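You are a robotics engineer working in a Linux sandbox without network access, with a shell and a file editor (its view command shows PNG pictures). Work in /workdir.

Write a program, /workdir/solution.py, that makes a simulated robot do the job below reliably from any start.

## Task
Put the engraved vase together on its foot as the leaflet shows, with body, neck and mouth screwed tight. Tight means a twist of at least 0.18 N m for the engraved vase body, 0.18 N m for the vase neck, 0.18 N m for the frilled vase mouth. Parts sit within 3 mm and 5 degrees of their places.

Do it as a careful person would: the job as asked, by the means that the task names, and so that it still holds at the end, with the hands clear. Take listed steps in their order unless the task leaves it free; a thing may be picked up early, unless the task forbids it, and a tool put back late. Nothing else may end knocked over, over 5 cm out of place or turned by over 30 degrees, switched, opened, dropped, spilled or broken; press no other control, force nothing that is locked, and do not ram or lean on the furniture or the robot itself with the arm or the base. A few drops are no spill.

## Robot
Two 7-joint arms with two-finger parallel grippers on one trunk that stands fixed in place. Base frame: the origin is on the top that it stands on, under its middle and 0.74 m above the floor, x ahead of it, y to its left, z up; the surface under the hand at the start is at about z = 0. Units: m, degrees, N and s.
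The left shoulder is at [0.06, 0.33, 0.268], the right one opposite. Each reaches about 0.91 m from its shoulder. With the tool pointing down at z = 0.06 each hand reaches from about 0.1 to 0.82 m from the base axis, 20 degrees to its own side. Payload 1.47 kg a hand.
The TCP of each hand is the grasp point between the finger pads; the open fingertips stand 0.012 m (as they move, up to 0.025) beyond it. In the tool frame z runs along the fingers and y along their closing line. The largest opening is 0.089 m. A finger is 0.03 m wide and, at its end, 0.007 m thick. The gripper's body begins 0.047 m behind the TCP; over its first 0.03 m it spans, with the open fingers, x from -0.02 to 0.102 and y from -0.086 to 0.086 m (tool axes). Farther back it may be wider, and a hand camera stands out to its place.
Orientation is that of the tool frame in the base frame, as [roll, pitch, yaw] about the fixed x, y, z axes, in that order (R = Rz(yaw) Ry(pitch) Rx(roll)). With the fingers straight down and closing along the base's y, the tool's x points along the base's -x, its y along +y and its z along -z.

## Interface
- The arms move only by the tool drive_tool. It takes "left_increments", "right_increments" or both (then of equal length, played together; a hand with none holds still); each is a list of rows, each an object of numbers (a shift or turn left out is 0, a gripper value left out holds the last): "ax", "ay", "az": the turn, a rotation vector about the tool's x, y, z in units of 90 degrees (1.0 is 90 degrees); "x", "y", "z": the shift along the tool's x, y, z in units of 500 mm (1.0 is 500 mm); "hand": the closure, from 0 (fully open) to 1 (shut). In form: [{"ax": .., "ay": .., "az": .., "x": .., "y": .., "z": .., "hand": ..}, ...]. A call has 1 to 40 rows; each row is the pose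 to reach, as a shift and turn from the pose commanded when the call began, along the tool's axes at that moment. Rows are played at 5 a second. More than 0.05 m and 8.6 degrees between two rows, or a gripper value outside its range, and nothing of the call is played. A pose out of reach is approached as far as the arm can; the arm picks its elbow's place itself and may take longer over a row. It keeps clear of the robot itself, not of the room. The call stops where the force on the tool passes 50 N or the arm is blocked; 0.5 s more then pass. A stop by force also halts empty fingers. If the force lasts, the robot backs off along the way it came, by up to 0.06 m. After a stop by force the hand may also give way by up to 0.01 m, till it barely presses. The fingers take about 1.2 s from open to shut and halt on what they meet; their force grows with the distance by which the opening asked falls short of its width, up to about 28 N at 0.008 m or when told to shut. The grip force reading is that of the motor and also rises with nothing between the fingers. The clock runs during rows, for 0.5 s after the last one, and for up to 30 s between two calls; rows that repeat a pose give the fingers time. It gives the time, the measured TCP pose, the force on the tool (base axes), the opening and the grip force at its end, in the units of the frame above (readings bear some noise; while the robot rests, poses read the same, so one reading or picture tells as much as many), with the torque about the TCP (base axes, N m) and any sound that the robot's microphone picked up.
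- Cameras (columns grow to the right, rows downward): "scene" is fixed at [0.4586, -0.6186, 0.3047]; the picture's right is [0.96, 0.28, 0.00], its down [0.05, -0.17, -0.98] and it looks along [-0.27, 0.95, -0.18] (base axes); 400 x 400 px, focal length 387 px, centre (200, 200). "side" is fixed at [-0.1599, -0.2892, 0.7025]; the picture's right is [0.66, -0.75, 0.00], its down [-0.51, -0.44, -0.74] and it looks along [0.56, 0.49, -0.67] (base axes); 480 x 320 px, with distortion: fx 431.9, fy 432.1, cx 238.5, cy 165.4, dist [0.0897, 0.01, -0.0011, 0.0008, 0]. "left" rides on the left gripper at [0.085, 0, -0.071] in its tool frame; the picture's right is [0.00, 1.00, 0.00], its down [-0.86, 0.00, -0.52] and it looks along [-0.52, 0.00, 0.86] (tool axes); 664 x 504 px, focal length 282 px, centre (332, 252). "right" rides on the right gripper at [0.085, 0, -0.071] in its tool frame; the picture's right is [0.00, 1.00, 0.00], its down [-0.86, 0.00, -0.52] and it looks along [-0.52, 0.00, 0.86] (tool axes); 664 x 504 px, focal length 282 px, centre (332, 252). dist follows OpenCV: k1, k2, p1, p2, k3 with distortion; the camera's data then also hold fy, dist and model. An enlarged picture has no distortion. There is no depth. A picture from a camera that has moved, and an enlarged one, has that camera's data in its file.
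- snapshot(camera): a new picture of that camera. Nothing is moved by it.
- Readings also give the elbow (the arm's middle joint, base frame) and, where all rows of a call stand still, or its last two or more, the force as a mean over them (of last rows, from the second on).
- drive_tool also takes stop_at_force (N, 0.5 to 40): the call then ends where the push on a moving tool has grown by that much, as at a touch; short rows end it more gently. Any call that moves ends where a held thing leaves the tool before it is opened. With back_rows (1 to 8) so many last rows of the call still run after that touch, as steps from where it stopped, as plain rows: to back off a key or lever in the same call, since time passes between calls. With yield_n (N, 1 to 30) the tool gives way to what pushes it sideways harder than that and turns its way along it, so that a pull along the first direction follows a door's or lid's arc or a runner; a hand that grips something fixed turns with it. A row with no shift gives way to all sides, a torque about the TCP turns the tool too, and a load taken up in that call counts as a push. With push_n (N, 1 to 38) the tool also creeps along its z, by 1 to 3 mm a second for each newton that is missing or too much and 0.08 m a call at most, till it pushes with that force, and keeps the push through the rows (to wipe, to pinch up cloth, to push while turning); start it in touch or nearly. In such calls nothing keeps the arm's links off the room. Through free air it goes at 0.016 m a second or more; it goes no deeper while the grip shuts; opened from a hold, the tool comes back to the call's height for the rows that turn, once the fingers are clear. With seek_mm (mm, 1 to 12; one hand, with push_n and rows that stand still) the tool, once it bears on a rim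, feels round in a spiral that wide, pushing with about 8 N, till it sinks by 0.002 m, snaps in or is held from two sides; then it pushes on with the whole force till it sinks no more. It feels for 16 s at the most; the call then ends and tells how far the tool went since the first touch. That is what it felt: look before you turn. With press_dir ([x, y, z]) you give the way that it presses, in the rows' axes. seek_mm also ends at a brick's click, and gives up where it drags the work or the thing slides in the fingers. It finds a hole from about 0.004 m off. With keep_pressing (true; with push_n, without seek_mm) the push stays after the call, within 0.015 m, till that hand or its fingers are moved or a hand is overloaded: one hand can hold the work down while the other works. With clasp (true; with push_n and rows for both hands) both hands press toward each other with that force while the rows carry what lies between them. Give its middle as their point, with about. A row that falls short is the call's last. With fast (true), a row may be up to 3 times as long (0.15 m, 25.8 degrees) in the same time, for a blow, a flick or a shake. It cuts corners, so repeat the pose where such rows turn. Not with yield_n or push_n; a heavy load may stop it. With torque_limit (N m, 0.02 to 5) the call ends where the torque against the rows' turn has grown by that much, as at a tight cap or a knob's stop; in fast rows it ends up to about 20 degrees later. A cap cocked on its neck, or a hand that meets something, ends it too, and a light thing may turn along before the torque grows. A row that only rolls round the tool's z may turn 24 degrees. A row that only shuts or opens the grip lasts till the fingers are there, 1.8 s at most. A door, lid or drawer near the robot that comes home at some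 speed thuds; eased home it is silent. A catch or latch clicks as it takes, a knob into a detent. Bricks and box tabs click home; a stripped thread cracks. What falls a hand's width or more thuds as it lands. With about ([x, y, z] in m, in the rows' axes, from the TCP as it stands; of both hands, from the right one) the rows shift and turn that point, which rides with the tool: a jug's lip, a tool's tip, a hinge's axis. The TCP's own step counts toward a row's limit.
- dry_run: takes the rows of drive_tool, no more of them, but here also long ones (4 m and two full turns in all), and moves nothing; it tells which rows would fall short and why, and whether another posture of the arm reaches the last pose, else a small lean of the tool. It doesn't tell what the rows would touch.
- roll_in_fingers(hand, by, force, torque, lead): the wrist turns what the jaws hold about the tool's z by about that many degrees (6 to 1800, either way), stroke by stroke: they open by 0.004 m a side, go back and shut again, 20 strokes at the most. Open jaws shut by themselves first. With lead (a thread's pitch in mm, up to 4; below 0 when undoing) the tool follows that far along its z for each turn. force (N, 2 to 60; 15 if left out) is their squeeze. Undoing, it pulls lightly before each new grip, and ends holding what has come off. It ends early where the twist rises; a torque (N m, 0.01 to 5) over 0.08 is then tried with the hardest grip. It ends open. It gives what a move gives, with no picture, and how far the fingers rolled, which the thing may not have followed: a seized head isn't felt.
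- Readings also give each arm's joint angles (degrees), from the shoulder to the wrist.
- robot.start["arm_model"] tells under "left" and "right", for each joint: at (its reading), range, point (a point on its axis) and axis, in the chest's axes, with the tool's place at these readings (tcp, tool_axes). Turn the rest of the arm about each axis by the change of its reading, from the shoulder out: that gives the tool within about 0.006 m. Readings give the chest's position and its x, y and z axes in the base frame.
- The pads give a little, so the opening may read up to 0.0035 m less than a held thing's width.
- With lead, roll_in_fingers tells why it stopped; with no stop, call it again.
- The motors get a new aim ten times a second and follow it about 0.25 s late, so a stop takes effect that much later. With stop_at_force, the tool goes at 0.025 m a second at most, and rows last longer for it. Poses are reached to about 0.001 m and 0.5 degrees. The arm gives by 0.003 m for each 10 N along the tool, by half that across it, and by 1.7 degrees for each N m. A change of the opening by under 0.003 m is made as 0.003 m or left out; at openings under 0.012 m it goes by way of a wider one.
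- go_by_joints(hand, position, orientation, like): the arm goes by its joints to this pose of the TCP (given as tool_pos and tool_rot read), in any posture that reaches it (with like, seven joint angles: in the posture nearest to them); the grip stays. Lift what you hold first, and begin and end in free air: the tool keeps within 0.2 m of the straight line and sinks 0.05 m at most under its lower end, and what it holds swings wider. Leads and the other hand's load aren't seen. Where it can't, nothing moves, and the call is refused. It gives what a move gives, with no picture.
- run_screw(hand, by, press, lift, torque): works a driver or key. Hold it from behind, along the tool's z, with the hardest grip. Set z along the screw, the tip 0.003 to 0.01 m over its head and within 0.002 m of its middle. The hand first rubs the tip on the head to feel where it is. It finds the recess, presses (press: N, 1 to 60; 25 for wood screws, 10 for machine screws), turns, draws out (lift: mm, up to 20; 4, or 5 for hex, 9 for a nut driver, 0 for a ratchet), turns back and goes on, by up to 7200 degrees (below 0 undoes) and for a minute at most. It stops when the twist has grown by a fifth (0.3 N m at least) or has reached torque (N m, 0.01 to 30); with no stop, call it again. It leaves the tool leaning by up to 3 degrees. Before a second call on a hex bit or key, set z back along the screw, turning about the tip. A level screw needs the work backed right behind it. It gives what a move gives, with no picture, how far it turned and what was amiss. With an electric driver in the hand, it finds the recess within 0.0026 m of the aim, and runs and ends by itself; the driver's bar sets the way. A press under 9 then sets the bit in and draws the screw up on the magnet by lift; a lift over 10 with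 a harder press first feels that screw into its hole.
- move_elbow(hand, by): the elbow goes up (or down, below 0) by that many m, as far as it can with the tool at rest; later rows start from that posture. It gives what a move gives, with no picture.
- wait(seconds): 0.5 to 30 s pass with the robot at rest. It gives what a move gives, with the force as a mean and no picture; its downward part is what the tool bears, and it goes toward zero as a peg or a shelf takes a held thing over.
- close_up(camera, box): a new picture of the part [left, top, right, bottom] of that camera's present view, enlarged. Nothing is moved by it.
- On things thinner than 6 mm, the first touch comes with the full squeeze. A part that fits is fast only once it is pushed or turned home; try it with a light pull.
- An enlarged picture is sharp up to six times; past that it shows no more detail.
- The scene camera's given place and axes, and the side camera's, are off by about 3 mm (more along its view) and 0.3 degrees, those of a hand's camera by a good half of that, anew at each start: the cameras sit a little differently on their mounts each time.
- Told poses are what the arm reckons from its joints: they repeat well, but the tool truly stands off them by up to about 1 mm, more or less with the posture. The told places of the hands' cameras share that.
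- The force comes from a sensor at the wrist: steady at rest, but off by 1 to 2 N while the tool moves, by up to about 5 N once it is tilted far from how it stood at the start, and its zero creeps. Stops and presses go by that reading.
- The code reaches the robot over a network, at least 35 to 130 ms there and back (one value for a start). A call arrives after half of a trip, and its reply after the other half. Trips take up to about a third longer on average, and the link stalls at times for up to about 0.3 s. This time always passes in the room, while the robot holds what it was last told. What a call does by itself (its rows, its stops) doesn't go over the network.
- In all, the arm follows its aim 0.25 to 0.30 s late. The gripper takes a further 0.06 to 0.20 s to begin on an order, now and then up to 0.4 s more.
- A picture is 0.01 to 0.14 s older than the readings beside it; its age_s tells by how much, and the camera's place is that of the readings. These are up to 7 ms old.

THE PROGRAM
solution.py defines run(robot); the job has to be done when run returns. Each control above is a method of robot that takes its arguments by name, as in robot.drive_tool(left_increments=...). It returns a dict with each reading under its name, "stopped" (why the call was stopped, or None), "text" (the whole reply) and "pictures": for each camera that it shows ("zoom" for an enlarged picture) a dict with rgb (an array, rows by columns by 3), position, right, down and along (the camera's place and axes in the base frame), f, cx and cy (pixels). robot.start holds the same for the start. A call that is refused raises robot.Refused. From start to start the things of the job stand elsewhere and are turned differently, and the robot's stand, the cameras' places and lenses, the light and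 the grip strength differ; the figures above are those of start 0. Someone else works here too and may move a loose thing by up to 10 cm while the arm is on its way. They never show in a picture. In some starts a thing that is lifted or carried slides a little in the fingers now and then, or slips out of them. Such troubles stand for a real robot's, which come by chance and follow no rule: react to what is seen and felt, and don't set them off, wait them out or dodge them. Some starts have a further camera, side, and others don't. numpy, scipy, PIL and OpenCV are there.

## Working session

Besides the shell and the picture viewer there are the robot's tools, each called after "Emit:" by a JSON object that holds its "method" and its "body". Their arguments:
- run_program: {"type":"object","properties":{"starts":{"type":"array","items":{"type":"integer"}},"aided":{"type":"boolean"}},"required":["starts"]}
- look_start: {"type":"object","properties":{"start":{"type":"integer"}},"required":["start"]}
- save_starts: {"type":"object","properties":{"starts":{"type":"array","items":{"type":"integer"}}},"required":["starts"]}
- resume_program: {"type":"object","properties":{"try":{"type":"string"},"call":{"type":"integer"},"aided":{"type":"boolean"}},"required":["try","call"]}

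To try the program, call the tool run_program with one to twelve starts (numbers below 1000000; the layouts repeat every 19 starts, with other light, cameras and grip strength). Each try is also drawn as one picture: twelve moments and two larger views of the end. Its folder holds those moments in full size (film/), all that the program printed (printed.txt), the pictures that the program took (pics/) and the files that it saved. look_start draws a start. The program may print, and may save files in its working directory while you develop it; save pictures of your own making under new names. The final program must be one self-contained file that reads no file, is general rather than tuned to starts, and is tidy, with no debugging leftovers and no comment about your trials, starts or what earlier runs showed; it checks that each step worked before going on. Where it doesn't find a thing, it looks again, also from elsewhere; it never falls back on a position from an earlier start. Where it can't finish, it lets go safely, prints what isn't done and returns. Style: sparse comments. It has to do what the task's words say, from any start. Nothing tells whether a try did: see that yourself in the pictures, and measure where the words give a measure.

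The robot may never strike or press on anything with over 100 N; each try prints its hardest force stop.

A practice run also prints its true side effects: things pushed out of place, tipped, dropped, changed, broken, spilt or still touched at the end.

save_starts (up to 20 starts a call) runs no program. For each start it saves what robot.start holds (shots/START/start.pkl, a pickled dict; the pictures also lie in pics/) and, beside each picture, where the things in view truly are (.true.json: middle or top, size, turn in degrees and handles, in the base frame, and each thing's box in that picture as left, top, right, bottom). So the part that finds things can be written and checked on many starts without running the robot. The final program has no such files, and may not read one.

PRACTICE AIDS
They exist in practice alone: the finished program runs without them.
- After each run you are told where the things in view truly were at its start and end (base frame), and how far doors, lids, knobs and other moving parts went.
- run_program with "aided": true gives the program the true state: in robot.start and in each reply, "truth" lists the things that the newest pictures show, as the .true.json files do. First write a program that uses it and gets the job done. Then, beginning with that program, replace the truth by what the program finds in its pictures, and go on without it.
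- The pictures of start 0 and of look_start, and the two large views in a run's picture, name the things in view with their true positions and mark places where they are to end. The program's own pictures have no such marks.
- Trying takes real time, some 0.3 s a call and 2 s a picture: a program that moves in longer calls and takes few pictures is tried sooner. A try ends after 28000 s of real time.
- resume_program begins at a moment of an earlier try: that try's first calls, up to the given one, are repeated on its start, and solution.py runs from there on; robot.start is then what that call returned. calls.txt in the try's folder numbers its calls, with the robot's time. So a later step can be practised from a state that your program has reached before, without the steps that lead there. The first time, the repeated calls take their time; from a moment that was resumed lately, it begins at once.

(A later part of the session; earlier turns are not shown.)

```bash
cd /workdir && cat src/a_geom.py src/b_parts.py src/c_kin.py
```

```text
import cv2
import numpy as np
from scipy import ndimage
from scipy.sparse.csgraph import dijkstra
from scipy.spatial.transform import Rotation

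UP = np.array([0.0, 0.0, 1.0])
FULL = 0.0888
HANDS = ("left", "right")
OTHER = {"left": "right", "right": "left"}
AREA = np.array([(-0.02, -0.46), (0.64, 0.68)])
LEAFLET_HALF = 0.21


# ---------------------------------------------------------------- geometry

def unit(v):
    v = np.asarray(v, float)
    return v / np.maximum(np.linalg.norm(v, axis=-1, keepdims=True), 1e-12)


def length(v):
    return float(np.linalg.norm(v))


def angle(a, b):
    return float(np.degrees(np.arccos(np.clip(unit(a) @ unit(b), -1, 1))))


def heading(degrees):
    return np.array([np.cos(np.radians(degrees)), np.sin(np.radians(degrees)), 0.0])


def bearing(v):
    return float(np.degrees(np.arctan2(v[1], v[0])))


def turn(axis, degrees):
    return Rotation.from_rotvec(unit(axis) * np.radians(degrees)).as_matrix()


def align(a, b):
    """The smallest rotation that takes direction a to b."""
    axis = np.cross(a, b)
    return turn(axis if length(axis) > 1e-9 else frame(a)[:, 0], angle(a, b))


def frame(z, x=None):
    z = unit(z)
    x = np.eye(3)[np.argmin(np.abs(z))] if x is None else np.asarray(x, float)
    x = unit(x - z * (x @ z))
    return np.column_stack([x, np.cross(z, x), z])


def downward(yaw, tilt=0.0):
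    """Tool pointing down, its camera looking towards yaw; tilt swings the fingers that way too."""
    R = frame(-UP, -heading(yaw))
    return turn(R[:, 1], -tilt) @ R


def fingertip(width):
    """How far the fingertips stand beyond the TCP at an opening."""
    return float(np.sqrt(0.055 ** 2 - (0.0355 - (FULL - width) / 2) ** 2) - 0.030)


def segment_distance(points, a, b):
    ab = b - a
    t = np.clip((points - a) @ ab / max(ab @ ab, 1e-12), 0, 1)
    return np.linalg.norm(points - a - t[..., None] * ab, axis=-1)


# ---------------------------------------------------------------- parts

class Pose:
    """The middle of a part's underside and the direction of its axis."""

    def __init__(self, p, axis=UP):
        self.p, self.axis = np.array(p, float), unit(axis)

    def at(self, height):
        return self.p + height * self.axis

    def into(self, p, R):
        return Pose(R.T @ (self.p - p), R.T @ self.axis)

    def out_of(self, p, R):
        return Pose(p + R @ self.p, R @ self.axis)


class Part:
    """A turned part, given by its section: (radius, height) in mm, outwards from the underside."""

    CELL, BELOW = 0.00025, 200

    def __init__(self, name, section):
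        self.name = name
        self.section = np.array(section, float) / 1000
        self.radius, self.height = self.section.max(0)
        run = unit(np.roll(self.section, -1, 0) - self.section)
        self.normals = np.c_[run[:, 1], -run[:, 0]]
        before = np.roll(run, 1, 0)
        self.bends = np.degrees(np.arctan2(before[:, 0] * run[:, 1] - before[:, 1] * run[:, 0], (before * run).sum(1)))
        solid = np.zeros((int(self.height / self.CELL) + 2 * self.BELOW, 320), np.uint8)
        cv2.fillPoly(solid, [np.round(16 * (self.section / self.CELL + [0, self.BELOW])).astype(np.int32)], 1, shift=4)
        self.field = (ndimage.distance_transform_edt(solid == 0) - ndimage.distance_transform_edt(solid)) * self.CELL

    def distance(self, points, pose):
        d = points - pose.p
        z = d @ pose.axis
        row, col = z / self.CELL + self.BELOW, np.sqrt(np.maximum((d * d).sum(-1) - z * z, 0)) / self.CELL
        i, j = np.clip(row, 0, len(self.field) - 1), np.minimum(col, self.field.shape[1] - 1)
        near, beyond = self.field[np.round(i).astype(int), np.round(j).astype(int)], np.hypot(row - i, col - j)
        return near + 0.9 * beyond * self.CELL

    def balls(self, pose):
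        """Balls (x, y, z, radius) that about cover the part."""
        balls = []
        for z in np.linspace(0.004, self.height - 0.004, 1 + int(np.ceil((self.height - 0.008) / 0.025))):
            r = max(0.004, self.radius_at(z) - 0.004)
            rim = frame(pose.axis) @ np.array([heading(a) for a in range(0, 360, 45)]).T
            balls += [(*point, 0.005) for point in pose.at(z) + r * rim.T]
        return np.array(balls)

    def radius_at(self, z):
        row = self.field[int(round(np.clip(z, 0.0005, self.height - 0.0005) / self.CELL)) + self.BELOW]
        return np.nonzero(row < 0)[0].max() * self.CELL

    def rims(self, pose):
        """Points on the circles of the section's corners."""
        spokes = np.array([heading(a) for a in range(0, 360, 30)]) @ frame(pose.axis).T
        return np.concatenate([pose.at(z) + r * spokes for r, z in self.section])

    def rest_tilt(self, pose):
        return min(RESTS[self], key=lambda tilt: abs(tilt - angle(pose.axis, UP)))

    def rest_height(self, tilt):
        return float((self.section @ [np.sin(np.radians(tilt)), -np.cos(np.radians(tilt))]).max())

    def at_rest(self, spot, tilt=0.0, yaw=0.0):
        """The pose on the table with the middle over a spot."""
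        axis = np.cos(np.radians(tilt)) * UP + np.sin(np.radians(tilt)) * heading(yaw)
        return Pose(np.r_[(spot - axis * self.height / 2)[:2], self.rest_height(tilt)], axis)

    def hides(self, pose, points, eye):
        """Which points lie behind this part as seen from eye."""
        rays = unit(eye - points)
        reach = np.hypot(self.radius, self.height / 2)
        middle = ((pose.at(self.height / 2) - points) * rays).sum(1)
        steps = middle[:, None] + np.arange(-reach, reach, 0.001)
        inside = self.distance(points[:, None] + steps[..., None] * rays[:, None], pose) < -1.1 * self.CELL
        return (inside & (steps > 0.001)).any(1)

    def edges(self, pose, eye, spacing):
        """Points and tangents of the creases and the outline that face eye, and which are outline."""
        R = frame(pose.axis, eye - pose.p + 1e-9)
        far, _, high = R.T @ (eye - pose.p)
        points, tangents, outline = [], [], []
        for i, (r, z) in enumerate(self.section):
            normal, last = self.normals[i], self.normals[i - 1]
            if r > 0.001:
                count = max(12, int(2 * np.pi * r / spacing))
                a = (np.arange(count) + 0.5) * 2 * np.pi / count
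                front, behind = (n[0] * (far * np.cos(a) - r) + n[1] * (high - z) > 0 for n in (normal, last))
                rim = (front != behind) & (self.bends[i] > 0)
                keep = rim | (front & behind & (abs(self.bends[i]) > 35))
                a = a[keep]
                points.append(np.c_[r * np.cos(a), r * np.sin(a), np.full(len(a), z)])
                tangents.append(np.c_[-np.sin(a), np.cos(a), 0 * a])
                outline.append(rim[keep])
            step = self.section[(i + 1) % len(self.section)] - (r, z)
            graze = (normal[0] * r + normal[1] * (z - high)) / (normal[0] * far + 1e-12)
            count = int(round(length(step) / spacing))
            if normal[0] > 0.05 and abs(graze) < 1 and count:
                along = (r, z) + ((np.arange(count) + 0.5) / count)[:, None] * step
                for side in (-1, 1):
                    out = np.array([[graze, side * np.sqrt(1 - graze ** 2), 0], UP])
                    points.append(along @ out)
                    tangents.append(np.tile(unit(step) @ out, (count, 1)))
                    outline.append(np.ones(count, bool))
        return pose.p + np.concatenate(points) @ R.T, np.concatenate(tangents) @ R.T, np.concatenate(outline)


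class Stack(Part):
    """The vase as far as it is built."""

    def __init__(self, parts):
        self.name, self.parts = "vase", parts
        self.section = np.concatenate([part.section + (0, SEAT[part]) for part in parts])
        self.radius, self.height = self.section.max(0)
        self.field = np.full((int(self.height / self.CELL) + 2 * self.BELOW + 1, 320), 0.05)
        for part in parts:
            rows = self.field[int(SEAT[part] / self.CELL):][:len(part.field)]
            np.minimum(rows, part.field, out=rows)

    def edges(self, pose, eye, spacing):
        each = [part.edges(Pose(pose.at(SEAT[part]), pose.axis), eye, spacing) for part in self.parts]
        return tuple(np.concatenate(arrays) for arrays in zip(*each))


SECTIONS = {
    "vase foot": [
        (0, 0), (27.5, 0), (28.7, 0.7), (29.1, 2.2), (28.7, 3.7), (27.1, 4.5), (26.35, 8.1), (24.55, 12.2),
        (21.35, 16.1), (7.95, 16.1), (7.95, 36), (6.5, 38), (0, 38)],
    "wide bead ring": [
        (9.55, 0), (20.85, 0), (22.5, 2.4), (23, 5.5), (22.5, 8.6), (20.85, 11), (9.55, 11), (8.55, 10), (8.55, 1)],
    "engraved vase body": [
        (9.35, 0), (17.9, 0), (18.1, 13), (20.5, 38), (23.3, 70), (28.65, 116.6), (25.8, 116.6), (20, 60),
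        (3.95, 60), (3.95, 154), (2.5, 156), (0, 156), (0, 12), (8.35, 12), (8.35, 1.1)],
    "vase shoulder": [
        (5.6, 0), (23.6, 0), (25.6, 2.8), (25.6, 5.5), (28.9, 5.5), (29.1, 9.1), (28.5, 13.65), (26.25, 18.6),
        (23.6, 22.15), (20.9, 24.8), (4.55, 24.8), (4.55, 1.1)],
    "reeded bead ring": [
        (5.55, 0), (18.1, 0), (19.5, 0.85), (19.9, 1.65), (19.9, 7.85), (19.5, 8.65), (18.1, 9.5), (5.55, 9.5),
        (4.55, 8.5), (4.55, 1)],
    "vase neck": [
        (5.35, 0), (17.45, 0), (15.9, 4.2), (14.3, 9.15), (13.15, 16.2), (12.75, 27), (3.97, 27), (3.97, 47),
        (2.5, 49), (0, 49), (0, 10), (4.3, 10), (4.3, 1.05)],
    "small bead ring": [
        (5.55, 0), (14.35, 0), (16.05, 2.6), (16.5, 5.5), (16.05, 8.4), (14.35, 11), (5.55, 11), (4.55, 10), (4.55, 1)],
    "frilled vase mouth": [
        (5.35, 0), (12.55, 0), (12.15, 9.6), (13.5, 19.9), (15.8, 26.7), (18.85, 31.75), (23.35, 36.1), (28.8, 39),
        (28.7, 40), (22.6, 37.4), (18.2, 32.9), (14.7, 27.7), (12.3, 18.9), (0, 18.9), (0, 12), (4.3, 12), (4.3, 1.05)],
}
PARTS = [Part(name, section) for name, section in SECTIONS.items()]
FOOT, WIDE, BODY, SHOULDER, REEDED, NECK, SMALL, MOUTH = PARTS

# Height of each part's underside in the finished vase, and of the stud's tip that it goes onto.
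SEAT = dict(zip(PARTS, np.cumsum([0, 16.1, 11, 111.4, 24.8, 9.5, 27, 11]) / 1000))
CARRIER = {WIDE: FOOT, BODY: FOOT, SHOULDER: BODY, REEDED: BODY, NECK: BODY, SMALL: NECK, MOUTH: NECK}
TIP = {part: SEAT[carrier] + carrier.height for part, carrier in CARRIER.items()}
BUILT = {part: Stack(PARTS[:i + 1]) if i else FOOT for i, part in enumerate(PARTS)}
BRASS = {FOOT: True, WIDE: True, SHOULDER: False, REEDED: True, SMALL: True, MOUTH: False}
PITCH = {BODY: 0.0015, NECK: 0.00125, MOUTH: 0.00125}
THREAD = 1080  # degrees from a thread's first touch to the seat
# Taken from above: the fingertips' height over the part's underside, and its width there.
TOP_GRIP = {FOOT: (0.020, 0.0159), WIDE: (0.002, 0.046), BODY: (0.097, 0.0574), SHOULDER: (0.0065, 0.0582),
            REEDED: (0.002, 0.0398), NECK: (0.014, 0.0267), SMALL: (0.0022, 0.033), MOUTH: (0.026, 0.0584)}
BOTTOM_GRIP = {SHOULDER: (0.016, 0.0582), MOUTH: (0.011, 0.0251)}
# The tilts at which a part can rest on the table.
RESTS = {**dict.fromkeys([*PARTS, *BUILT.values()], (0,)), BODY: (0, 84.7), SHOULDER: (0, 180), NECK: (0, 99.9), MOUTH: (0, 66.9, 180)}
# Taken at a slant: the heights at which the pads may bear, and how deep between them that spot may lie.
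HOLDS = {FOOT: ((0.026,), 0.006), WIDE: ((0.0055,), 0.004), BODY: ((0.045,), 0.014), SHOULDER: ((0.0095,), 0.007),
         REEDED: ((0.005,), 0.004), NECK: ((0.015, 0.017, 0.019, 0.021), 0.008), SMALL: ((0.0055,), 0.004),
         MOUTH: ((0.039,), 0.012)}


# ---------------------------------------------------------------- kinematics

def hand_balls(width):
    """Balls (x, y, z, radius) in the tool frame that cover the gripper at an opening."""
    tip = fingertip(width)
    balls = []
    for side in (-1, 1):
        for x in (-0.011, 0.0, 0.011):
            balls += [(x, side * (width / 2 + 0.004), tip - dz, 0.005) for dz in (0.004, 0.016, 0.030)]
        balls += [(0, side * (width / 2 + 0.009), tip - dz, 0.009) for dz in (0.016, 0.030)]
        balls += [(0, side * (width / 2 + 0.012), tip - 0.045, 0.013),
                  (0, side * (width / 2 + 0.030), tip - 0.072, 0.016),
                  (0, side * 0.028, -0.070, 0.029), (0, side * 0.02, -0.115, 0.037)]
    balls += [(0, 0, -0.070, 0.027), (0, 0, -0.160, 0.045), (-0.042, 0, -0.100, 0.028),
              (0.085, 0, -0.077, 0.022), (0.055, 0, -0.100, 0.013)]
    return np.array(balls)


def rolled_balls(width):
    """Balls that cover the gripper at any roll."""
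    balls = hand_balls(width)
    balls = balls[(balls[:, 0] >= 0) & (balls[:, 1] >= 0)]
    return np.vstack([np.c_[balls[:, :3] @ turn(UP, a), balls[:, 3]] for a in range(0, 360, 30)])


HAND_HULL = np.array([(0, -0.04, -0.005, 0.03), (0, 0.04, -0.005, 0.03), (0, -0.04, -0.06, 0.045), (0, 0.04, -0.06, 0.045),
                      (0, 0, -0.11, 0.07), (0, 0, -0.16, 0.045), (0.075, 0, -0.085, 0.035)])


class Chain:
    """One arm's joints, for batches of postures (radians)."""

    def __init__(self, model, chest):
        self.zero = np.radians(model["at"])
        self.limits = np.radians(model["range"])
        self.points = np.array(model["point"]) + chest
        self.axes = unit(model["axis"])
        self.tcp = np.array(model["tcp"]) + chest
        self.tool = Rotation.from_matrix(np.array(model["tool_axes"]).T).as_matrix()
        self.shoulder = self.points[0]
        self.sense = float(np.sign(self.axes[0, 2]))
        self.roll_sense = float(np.sign(self.axes[6] @ self.tool[:, 2]))
        self.skew = np.array([np.cross(np.eye(3), a) for a in self.axes])

    def forward(self, q):
        q = np.atleast_2d(q)
        R, t = np.tile(np.eye(3), (len(q), 1, 1)), np.zeros((len(q), 3))
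        points, axes = [], []
        for i, K in enumerate(self.skew):
            points.append(R @ self.points[i] + t)
            axes.append(R @ self.axes[i])
            a = (q[:, i] - self.zero[i])[:, None, None]
            R = R @ (np.eye(3) + np.sin(a) * K + (1 - np.cos(a)) * (K @ K))
            t = points[-1] - R @ self.points[i]
        return R @ self.tcp + t, R @ self.tool, np.stack(points, 1), np.stack(axes, 1)

    def jacobian(self, q):
        p, R, points, axes = self.forward(q)
        J = np.concatenate([np.cross(axes, p[:, None] - points), 0.3 * axes], 2)
        return p, R, J.transpose(0, 2, 1)

    def solve(self, p, R, q, rounds=30):
        """The postures next to q that reach the poses, and which of them do."""
        q = np.array(np.atleast_2d(q))
        for _ in range(rounds):
            at, turned, J = self.jacobian(q)
            twist = Rotation.from_matrix(R @ turned.transpose(0, 2, 1)).as_rotvec()
            error = np.concatenate([p - at, 0.3 * twist], 1)
            miss = np.linalg.norm(error, axis=1)
            if miss.max() < 2e-5:
                break
            damping = (1e-5 + 0.02 * miss ** 2)[:, None, None] * np.eye(6)
            step = (J.transpose(0, 2, 1) @ np.linalg.solve(J @ J.transpose(0, 2, 1) + damping,
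                                                           error[..., None]))[..., 0]
            q += step / np.maximum(1, np.abs(step).max(1, keepdims=True) / 0.5)
            q = np.clip(q, self.limits[:, 0] + 0.02, self.limits[:, 1] - 0.02)
        return q, miss < 3e-4

    def seeds(self, p, R):
        """Plain elbow-up postures to start the search for a pose from."""
        wrist = p - 0.25 * R[:, 2] - self.shoulder
        swing = np.arctan2(wrist[1], wrist[0])
        out = []
        for elbow in (0.0, -0.6, 0.6, -1.2, 1.2):
            q = np.array([self.sense * swing - 0.7 * elbow, -0.1, elbow, 2.2, 0.0, 1.0, 0.0])
            if np.hypot(*wrist[:2]) < 0.25:
                q[1] = -0.7
            spin = np.arange(-2.5, 2.6, 0.5)
            options = np.array([np.r_[q[:4], roll, bend, last] for roll in (-1.2, 0.0, 1.2)
                                for bend in (0.4, 1.0, 1.6) for last in spin])
            fit = np.einsum("nij,ij->n", self.forward(options)[1], R) - 0.2 * np.abs(options[:, 4])
            out.append(options[np.argmax(fit)])
        return np.array(out)

    def room(self, q):
        """Angle left to the nearest joint limit."""
        return np.minimum(q - self.limits[:, 0], self.limits[:, 1] - q).min(-1)

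    def strain(self, q):
        """How awkward the postures are."""
        q = np.atleast_2d(q)
        spare = np.minimum(q - self.limits[:, 0], self.limits[:, 1] - q)
        least = np.linalg.svd(self.jacobian(q)[2], compute_uv=False)[:, -1]
        return (6 * (np.maximum(0, 0.5 - spare) ** 2).sum(1) + 0.25 * q[:, 2] ** 2 + 0.1 * q[:, 4] ** 2
                + 0.02 * q[:, 6] ** 2 + 20 * np.maximum(0, 0.1 - least))

    def balls(self, q, tool_balls):
        """Centres (posture, ball, 3) and radii: upper arm 0-3, forearm 4-8, wrist 9-11, then the hand."""
        p, R, points, axes = self.forward(q)
        shoulder, upper, elbow, wrist = points[:, 1], points[:, 2], points[:, 3], points[:, 4]
        fore = unit(axes[:, 4] * np.einsum("ni,ni->n", axes[:, 4], wrist - elbow)[:, None])
        centres = [shoulder + t * (upper - shoulder) for t in (0.0, 0.33, 0.66)] + [elbow]
        centres += [wrist - d * fore for d in (0.30, 0.23, 0.16, 0.08, 0.0)]
        centres += [points[:, 6] - d * R[:, :, 2] for d in (0.10, 0.055)] + [(wrist + points[:, 6]) / 2]
        radii = [0.085, 0.075, 0.065, 0.09, 0.075, 0.055, 0.06, 0.07, 0.075, 0.052, 0.047, 0.055]
        hand = p[:, None] + np.einsum("nij,bj->nbi", R, tool_balls[:, :3])
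        return np.concatenate([np.stack(centres, 1), hand], 1), np.r_[radii, tool_balls[:, 3]]
```

```bash
cd /workdir && cat src/d_arm.py
```

```text
# ---------------------------------------------------------------- room and arms

class Trouble(Exception):
    """A step that did not work out."""


class NoWay(Trouble):
    """A move that was not begun."""


class VaseGone(Trouble):
    """The vase is not where it was last seen."""


class Room:
    """What the arms have to keep clear of."""

    STAND = [((0, 0, 0), (0, 0, 0.05), 0.058), ((0.05, 0, 0.098), (-0.11, 0, 0.098), 0.032),
             ((-0.01, 0, 0.1), (-0.17, 0, 0.75), 0.028)]

    def __init__(self):
        self.poses = {}
        self.vase = FOOT
        self.leaflet = (np.array([0.48, 0.1, 0.0]), heading(0), 0.5)

    def built_up_to(self, part):
        self.poses[BUILT[part]] = self.poses.pop(self.vase)
        self.vase = BUILT[part]

    def lose(self, part, point):
        """Notes where a part that fell from a point is likely to be."""
        if part is not FOOT and length((point - self.poses[self.vase].p)[:2]) < 0.03:
            self.built_up_to(part)
        else:
            self.poses[part] = part.at_rest(point)

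    def leaflet_distance(self, points):
        edge, back, half = self.leaflet
        d = points - edge
        slope = 0.85 * (d @ back) - 0.52 * d[..., 2]
        out = np.stack([-slope, np.abs(d @ np.cross(UP, back)) - half, d[..., 2] - 0.27, -(d @ back)], -1)
        return np.maximum(out.max(-1), np.linalg.norm(np.maximum(out[..., :3], 0), axis=-1) * 0.8 + np.minimum(out.max(-1), 0))

    def distance(self, points, skip=()):
        """Distance to everything but the table and the arms."""
        edge, back, half = self.leaflet
        x, y, z = np.moveaxis(points, -1, 0)
        beside_leaflet = np.max([0.59 - x, z - 0.45, half + 0.05 - np.abs((points - edge) @ np.cross(UP, back))], 0)
        shelf = np.max([0.58 - x, y - 0.08, (1.23 - x - z) / np.sqrt(2)], 0)
        d = np.min([self.leaflet_distance(points), beside_leaflet, shelf, 0.74 - x], 0)
        for a, b, r in self.STAND:
            d = np.minimum(d, segment_distance(points, np.array(a, float), np.array(b, float)) - r)
        for part, pose in self.poses.items():
            if part not in skip:
                d = np.minimum(d, part.distance(points, pose))
        return d


# Extra room kept from each ball of the other arm, and what a turn of each joint counts on a route.
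BERTH = np.r_[[0.045] * 4, [0.025] * 6, 0, 0.025, 0, 0, 0, 0, 0.025, 0, 0]
EFFORT = np.array([1.0, 1.3, 0.8, 1.0, 0.7, 0.7, 0.25])


class Arm:
    def __init__(self, cell, name):
        self.cell, self.name = cell, name
        start = cell.robot.start
        self.chain = Chain(start["arm_model"][name], np.array(start["chest position"]))
        self.base = self.chain.shoulder * [1, 1, 0]
        self.park = np.radians([60 * np.sign(self.base[1]) * self.chain.sense, -12, 0, 128, 0, 62, 0])
        self.held = self.in_hand = self.held_width = None
        self.way_out = None
        self.eye = Eye(self)

    def read(self, key):
        return self.cell.state[f"{self.name}_{key}"]

    @property
    def other(self):
        return self.cell.arms[OTHER[self.name]]

    @property
    def q(self):
        return np.radians(self.read("joint angles"))

    @property
    def p(self):
        return np.array(self.read("tool_pos"))

    @property
    def R(self):
        return Rotation.from_euler("xyz", self.read("tool_rot"), degrees=True).as_matrix()

    @property
    def width(self):
        return self.read("grip_width")

    def tool_balls(self, width=None):
        balls = hand_balls(self.width if width is None else width)
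        return np.vstack([balls, self.held.balls(self.in_hand)]) if self.held else balls

    def clearance(self, q, tool=None, skip=(), table=True, beside=None):
        """The least gap, for each posture, to the room, the other arm and the arm itself."""
        centres, radii = self.chain.balls(q, self.tool_balls() if tool is None else tool)
        gap = self.cell.room.distance(centres, skip) - radii
        gap = np.minimum(gap, centres[..., 2] - radii + (0 if table else 0.03) * (radii < 0.01))
        for arm, first, radius in ((self, 7, 0.046), (self.other, 0, 0.048)):
            part = centres[:, first:]
            column = np.minimum(segment_distance(part, arm.base, arm.base + 0.25 * UP) - radius,
                                np.hypot(np.maximum(np.linalg.norm(part[..., :2] - arm.base[:2], axis=-1) - 0.064, 0),
                                         np.maximum(part[..., 2] - 0.012, 0)))
            gap[:, first:] = np.minimum(gap[:, first:], column - radii[first:])
        gap = gap.min(1)
        for near, far, slack in ((slice(0, 3), slice(9, None), 0.03), (slice(4, 8), slice(12, None), 0.025)):
            apart = np.linalg.norm(centres[:, near, None] - centres[:, None, far], axis=-1)
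            gap = np.minimum(gap, (apart - radii[near, None] - radii[far]).min((1, 2)) + slack)
        theirs, their_radii = self.other.chain.balls(self.other.q if beside is None else beside, HAND_HULL)
        apart = np.linalg.norm(centres[:, :, None] - theirs[0], axis=-1)
        return np.minimum(gap, (apart - radii[:, None] - their_radii - BERTH).min((1, 2)))

    def plan(self, targets, back=0.0, tool=None, skip=(), least=0.003, beside=None):
        """Ways to reach targets (p, R, cost) from back (m) along the tool: (cost, index, posture there), best first."""
        tool = self.tool_balls() if tool is None else tool
        beside = self.other.park if beside is None else beside
        index = [i for i, (p, R, _) in enumerate(targets) if length(p - self.chain.shoulder) < 0.95
                 and (self.cell.room.distance(p + tool[:, :3] @ R.T, skip) - tool[:, 3]).min() > least]
        if not index:
            return []
        seeds = [self.chain.seeds(*targets[i][:2]) for i in index]
        index = np.repeat(index, len(seeds[0]))
        p, R, cost = (np.array([targets[i][k] for i in index], float) for k in range(3))
        q, ok = self.chain.solve(p, R, np.concatenate(seeds))
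        if not ok.any():
            return []
        index, p, R, cost, q = (v[ok] for v in (index, p, R, cost, q))
        trail, ok = self.track(q, [(p - d * R[:, :, 2], R) for d in np.linspace(0, back, 1 + int(np.ceil(back / 0.035)))])
        gap = np.min([self.clearance(q, tool, skip, False, beside) for q in trail.transpose(1, 0, 2)], 0)
        cost += np.maximum(self.chain.strain(trail[:, 0]), self.chain.strain(trail[:, -1]))
        cost += 150 * np.maximum(0, 0.015 - gap) + self.cell.whim * self.cell.random.random(len(targets))[index]
        return [(cost[k], index[k], trail[k, -1]) for k in np.argsort(cost) if ok[k] and gap[k] > least]

    def take_up(self, ways, alone=True):
        """Travels to the first of the planned ways that it can get to, and gives its index."""
        if ways and alone:
            self.other.retire()
        ways = sorted(ways, key=lambda way: way[0] + 0.05 * length(way[2] - self.q))
        trouble = NoWay(f"out of the {self.name} arm's reach")
        tried = []
        for _, index, q in ways:
            if len(tried) < 6 and all(np.abs(q - other).max() > 0.3 for other in tried):
                tried.append(q)
                try:
                    self.travel(q)
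                    return index
                except NoWay as error:
                    trouble = error
        raise trouble

    def retire(self):
        if np.abs(self.q - self.park).max() > 0.2:
            try:
                self.travel(self.park)
            except NoWay:
                self.other.travel(self.other.park)
                self.travel(self.park)

    def track(self, q, poses):
        """Follows poses from the postures q, as drive_tool would. Gives all postures met and who got through."""
        trail, alive = [], np.ones(len(q), bool)
        for p, R in poses:
            moved, ok = self.chain.solve(p, R, q, 10)
            alive &= ok & (np.abs(moved - q).max(1) < 0.6) & (self.chain.room(moved) > 0.04)
            q = moved
            trail.append(q)
        return np.stack(trail, 1), alive

    def perches(self, q):
        """Postures with the tool raised and drawn back from where it is at q."""
        p, R = (v[0] for v in self.chain.forward(q)[:2])
        spots = np.array([p + up * UP - back * R[:, 2] for up in (0.04, 0.10, 0.17) for back in (0, 0.06)])
        found, ok = self.chain.solve(spots, R, np.tile(q, (len(spots), 1)))
        return found[ok]

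    def route(self, goal):
        """Joint-space corners of a short, clear way to the goal."""
        start, random, tool = self.q, self.cell.random, self.tool_balls()

        def gaps(qs):
            centres, radii = self.chain.balls(qs, tool)
            return np.c_[self.clearance(qs, tool), (centres[:, 12:, 2] - radii[12:]).min(1) - 0.04]

        ends = gaps(np.array([start, goal]))

        def clear(qs):
            need = [gap - 0.002 + 0.05 * np.abs((qs - q) * EFFORT).max(1, keepdims=True) for q, gap in zip((start, goal), ends)]
            return (gaps(qs) >= np.minimum(0.03, np.minimum(*need))).all(1)

        nodes = anchors = np.vstack([start, goal, self.perches(start), self.perches(goal)])
        tested = {}
        for spread in (0.05, 0.15, 0.3, 0.5, 0.7):
            a, b = anchors[random.integers(len(anchors), size=(2, 90))]
            share = np.clip(random.random((90, 1)) + random.normal(0, 0.25, (90, 7)), 0, 1)
            extra = np.clip(a + share * (b - a) + random.normal(0, spread, (90, 7)), *(self.chain.limits + [0.06, -0.06]).T)
            nodes = np.vstack([nodes, extra[clear(extra)]])
            cost = np.linalg.norm((nodes[:, None] - nodes) * EFFORT, axis=-1)
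            cost = cost + 0.15 * cost ** 2 + 0.12
            cost[len(anchors):] += 0.25
            for (i, j), ok in tested.items():
                cost[i, j], cost[j, i] = ok * cost[i, j], ok * cost[j, i]
            cost[0, 1] *= 0.01
            for _ in range(150):
                before = dijkstra(cost, indices=0, return_predecessors=True)[1]
                way = [1]
                while way[-1] > 0:
                    way.append(before[way[-1]])
                if way[-1] < 0:
                    break
                for i, j in map(sorted, zip(way, way[1:])):
                    if (i, j) not in tested:
                        steps = 2 + int(np.abs(nodes[j] - nodes[i]).max() / 0.04)
                        tested[i, j] = clear(np.linspace(nodes[i], nodes[j], steps)).all()
                    if not tested[i, j]:
                        cost[i, j] = cost[j, i] = 0
                        break
                else:
                    return nodes[way[-2::-1]]
        raise NoWay(f"no clear way for the {self.name} arm")

    def travel(self, goal):
        """Goes by the joints to a posture, in legs short enough to be run as planned."""
        for corner in self.route(goal):
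            start = self.q
            for legs in range(1, 9):
                p = self.chain.forward(np.linspace(start, corner, 6 * legs + 1))[0]
                runs = [p[6 * i:6 * i + 7] for i in range(legs)]
                if all(segment_distance(run, run[0], run[-1]).max() < 0.07
                       and run[:, 2].min() > min(run[0, 2], run[-1, 2]) - 0.02 for run in runs):
                    break
            for q in np.linspace(start, corner, legs + 1)[1:]:
                if np.abs(q - self.q).max() < 0.002:
                    continue
                p, R = (v[0] for v in self.chain.forward(q)[:2])
                self.cell.call("go_by_joints", hand=self.name, position=p.tolist(), like=np.degrees(q).tolist(),
                               orientation=Rotation.from_matrix(R).as_euler("xyz", degrees=True).tolist())
                if length(self.p - p) > 0.01:
                    raise Trouble(f"the {self.name} arm stopped on its way: {self.cell.state['stopped']}")

    def rows(self, shift, spin=(0, 0, 0), step=0.03, swing=7.0, width=None):
        """Rows for a straight shift (m) and turn (degrees) in the tool's axes."""
        n = int(np.clip(np.ceil(max(length(shift) / step, length(spin) / swing)), 1, 40))
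        move = np.r_[np.asarray(shift) / 0.5, np.asarray(spin) / 90]
        rows = [dict(zip(("x", "y", "z", "ax", "ay", "az"), (move * (i + 1) / n).tolist())) for i in range(n)]
        if width is not None:
            for row in rows:
                row["hand"] = float(np.clip(1 - width / FULL, 0, 1))
        return rows

    def drive(self, rows, **options):
        return self.cell.call("drive_tool", **{f"{self.name}_increments": rows}, **options)

    def line(self, p, R=None, step=0.03, width=None, **options):
        spin = np.zeros(3) if R is None else Rotation.from_matrix(self.R.T @ R).as_rotvec(degrees=True)
        return self.drive(self.rows(self.R.T @ (p - self.p), spin, step, width=width), **options)

    @property
    def wound(self):
        """The wrist's roll about the tool's z, in degrees from the middle of its range."""
        return self.chain.roll_sense * np.degrees(self.q[6])

    def roll(self, degrees, swing=20.0, advance=0.0, **options):
        return self.drive(self.rows((0, 0, advance), (0, 0, degrees), swing=swing), **options)

    def wind(self, degrees, **options):
        if abs(degrees - self.wound) > 3:
            self.roll(degrees - self.wound, **options)

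    def jaws(self, width):
        self.drive(self.rows((0, 0, 0), width=width))
        return self.width

    def back_out(self):
        """Opens, unless it carries a part, and draws back from among the things."""
        if self.way_out:
            (opening, distance), self.way_out = self.way_out, None
            if not self.held:
                self.jaws(opening)
            self.line(self.p - distance * self.R[:, 2])


class Cell:
    """The robot, its latest readings and what is known of the room."""

    def __init__(self, robot):
        self.robot, self.state = robot, dict(robot.start)
        self.room = Room()
        self.arms = {name: Arm(self, name) for name in HANDS}
        self.overviews = []
        self.turn_left = 0
        self.random = np.random.default_rng(0)
        self.whim = 0.0  # grows with each failure, so that other ways get tried

    def call(self, control, **arguments):
        try:
            reply = getattr(self.robot, control)(**arguments)
        except self.robot.Refused as refusal:
            raise NoWay(f"{control} was refused: {refusal}") from None
        self.state.update(reply)
        for arm in self.arms.values():
            if arm.held and (arm.width < arm.held_width - 0.005 or "left the tool" in (reply["stopped"] or "")):
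                part, arm.held = arm.held, None
                self.room.lose(part, arm.in_hand.out_of(arm.p, arm.R).p)
                raise Trouble(f"the {part.name} slipped out of the fingers")
        return reply
```

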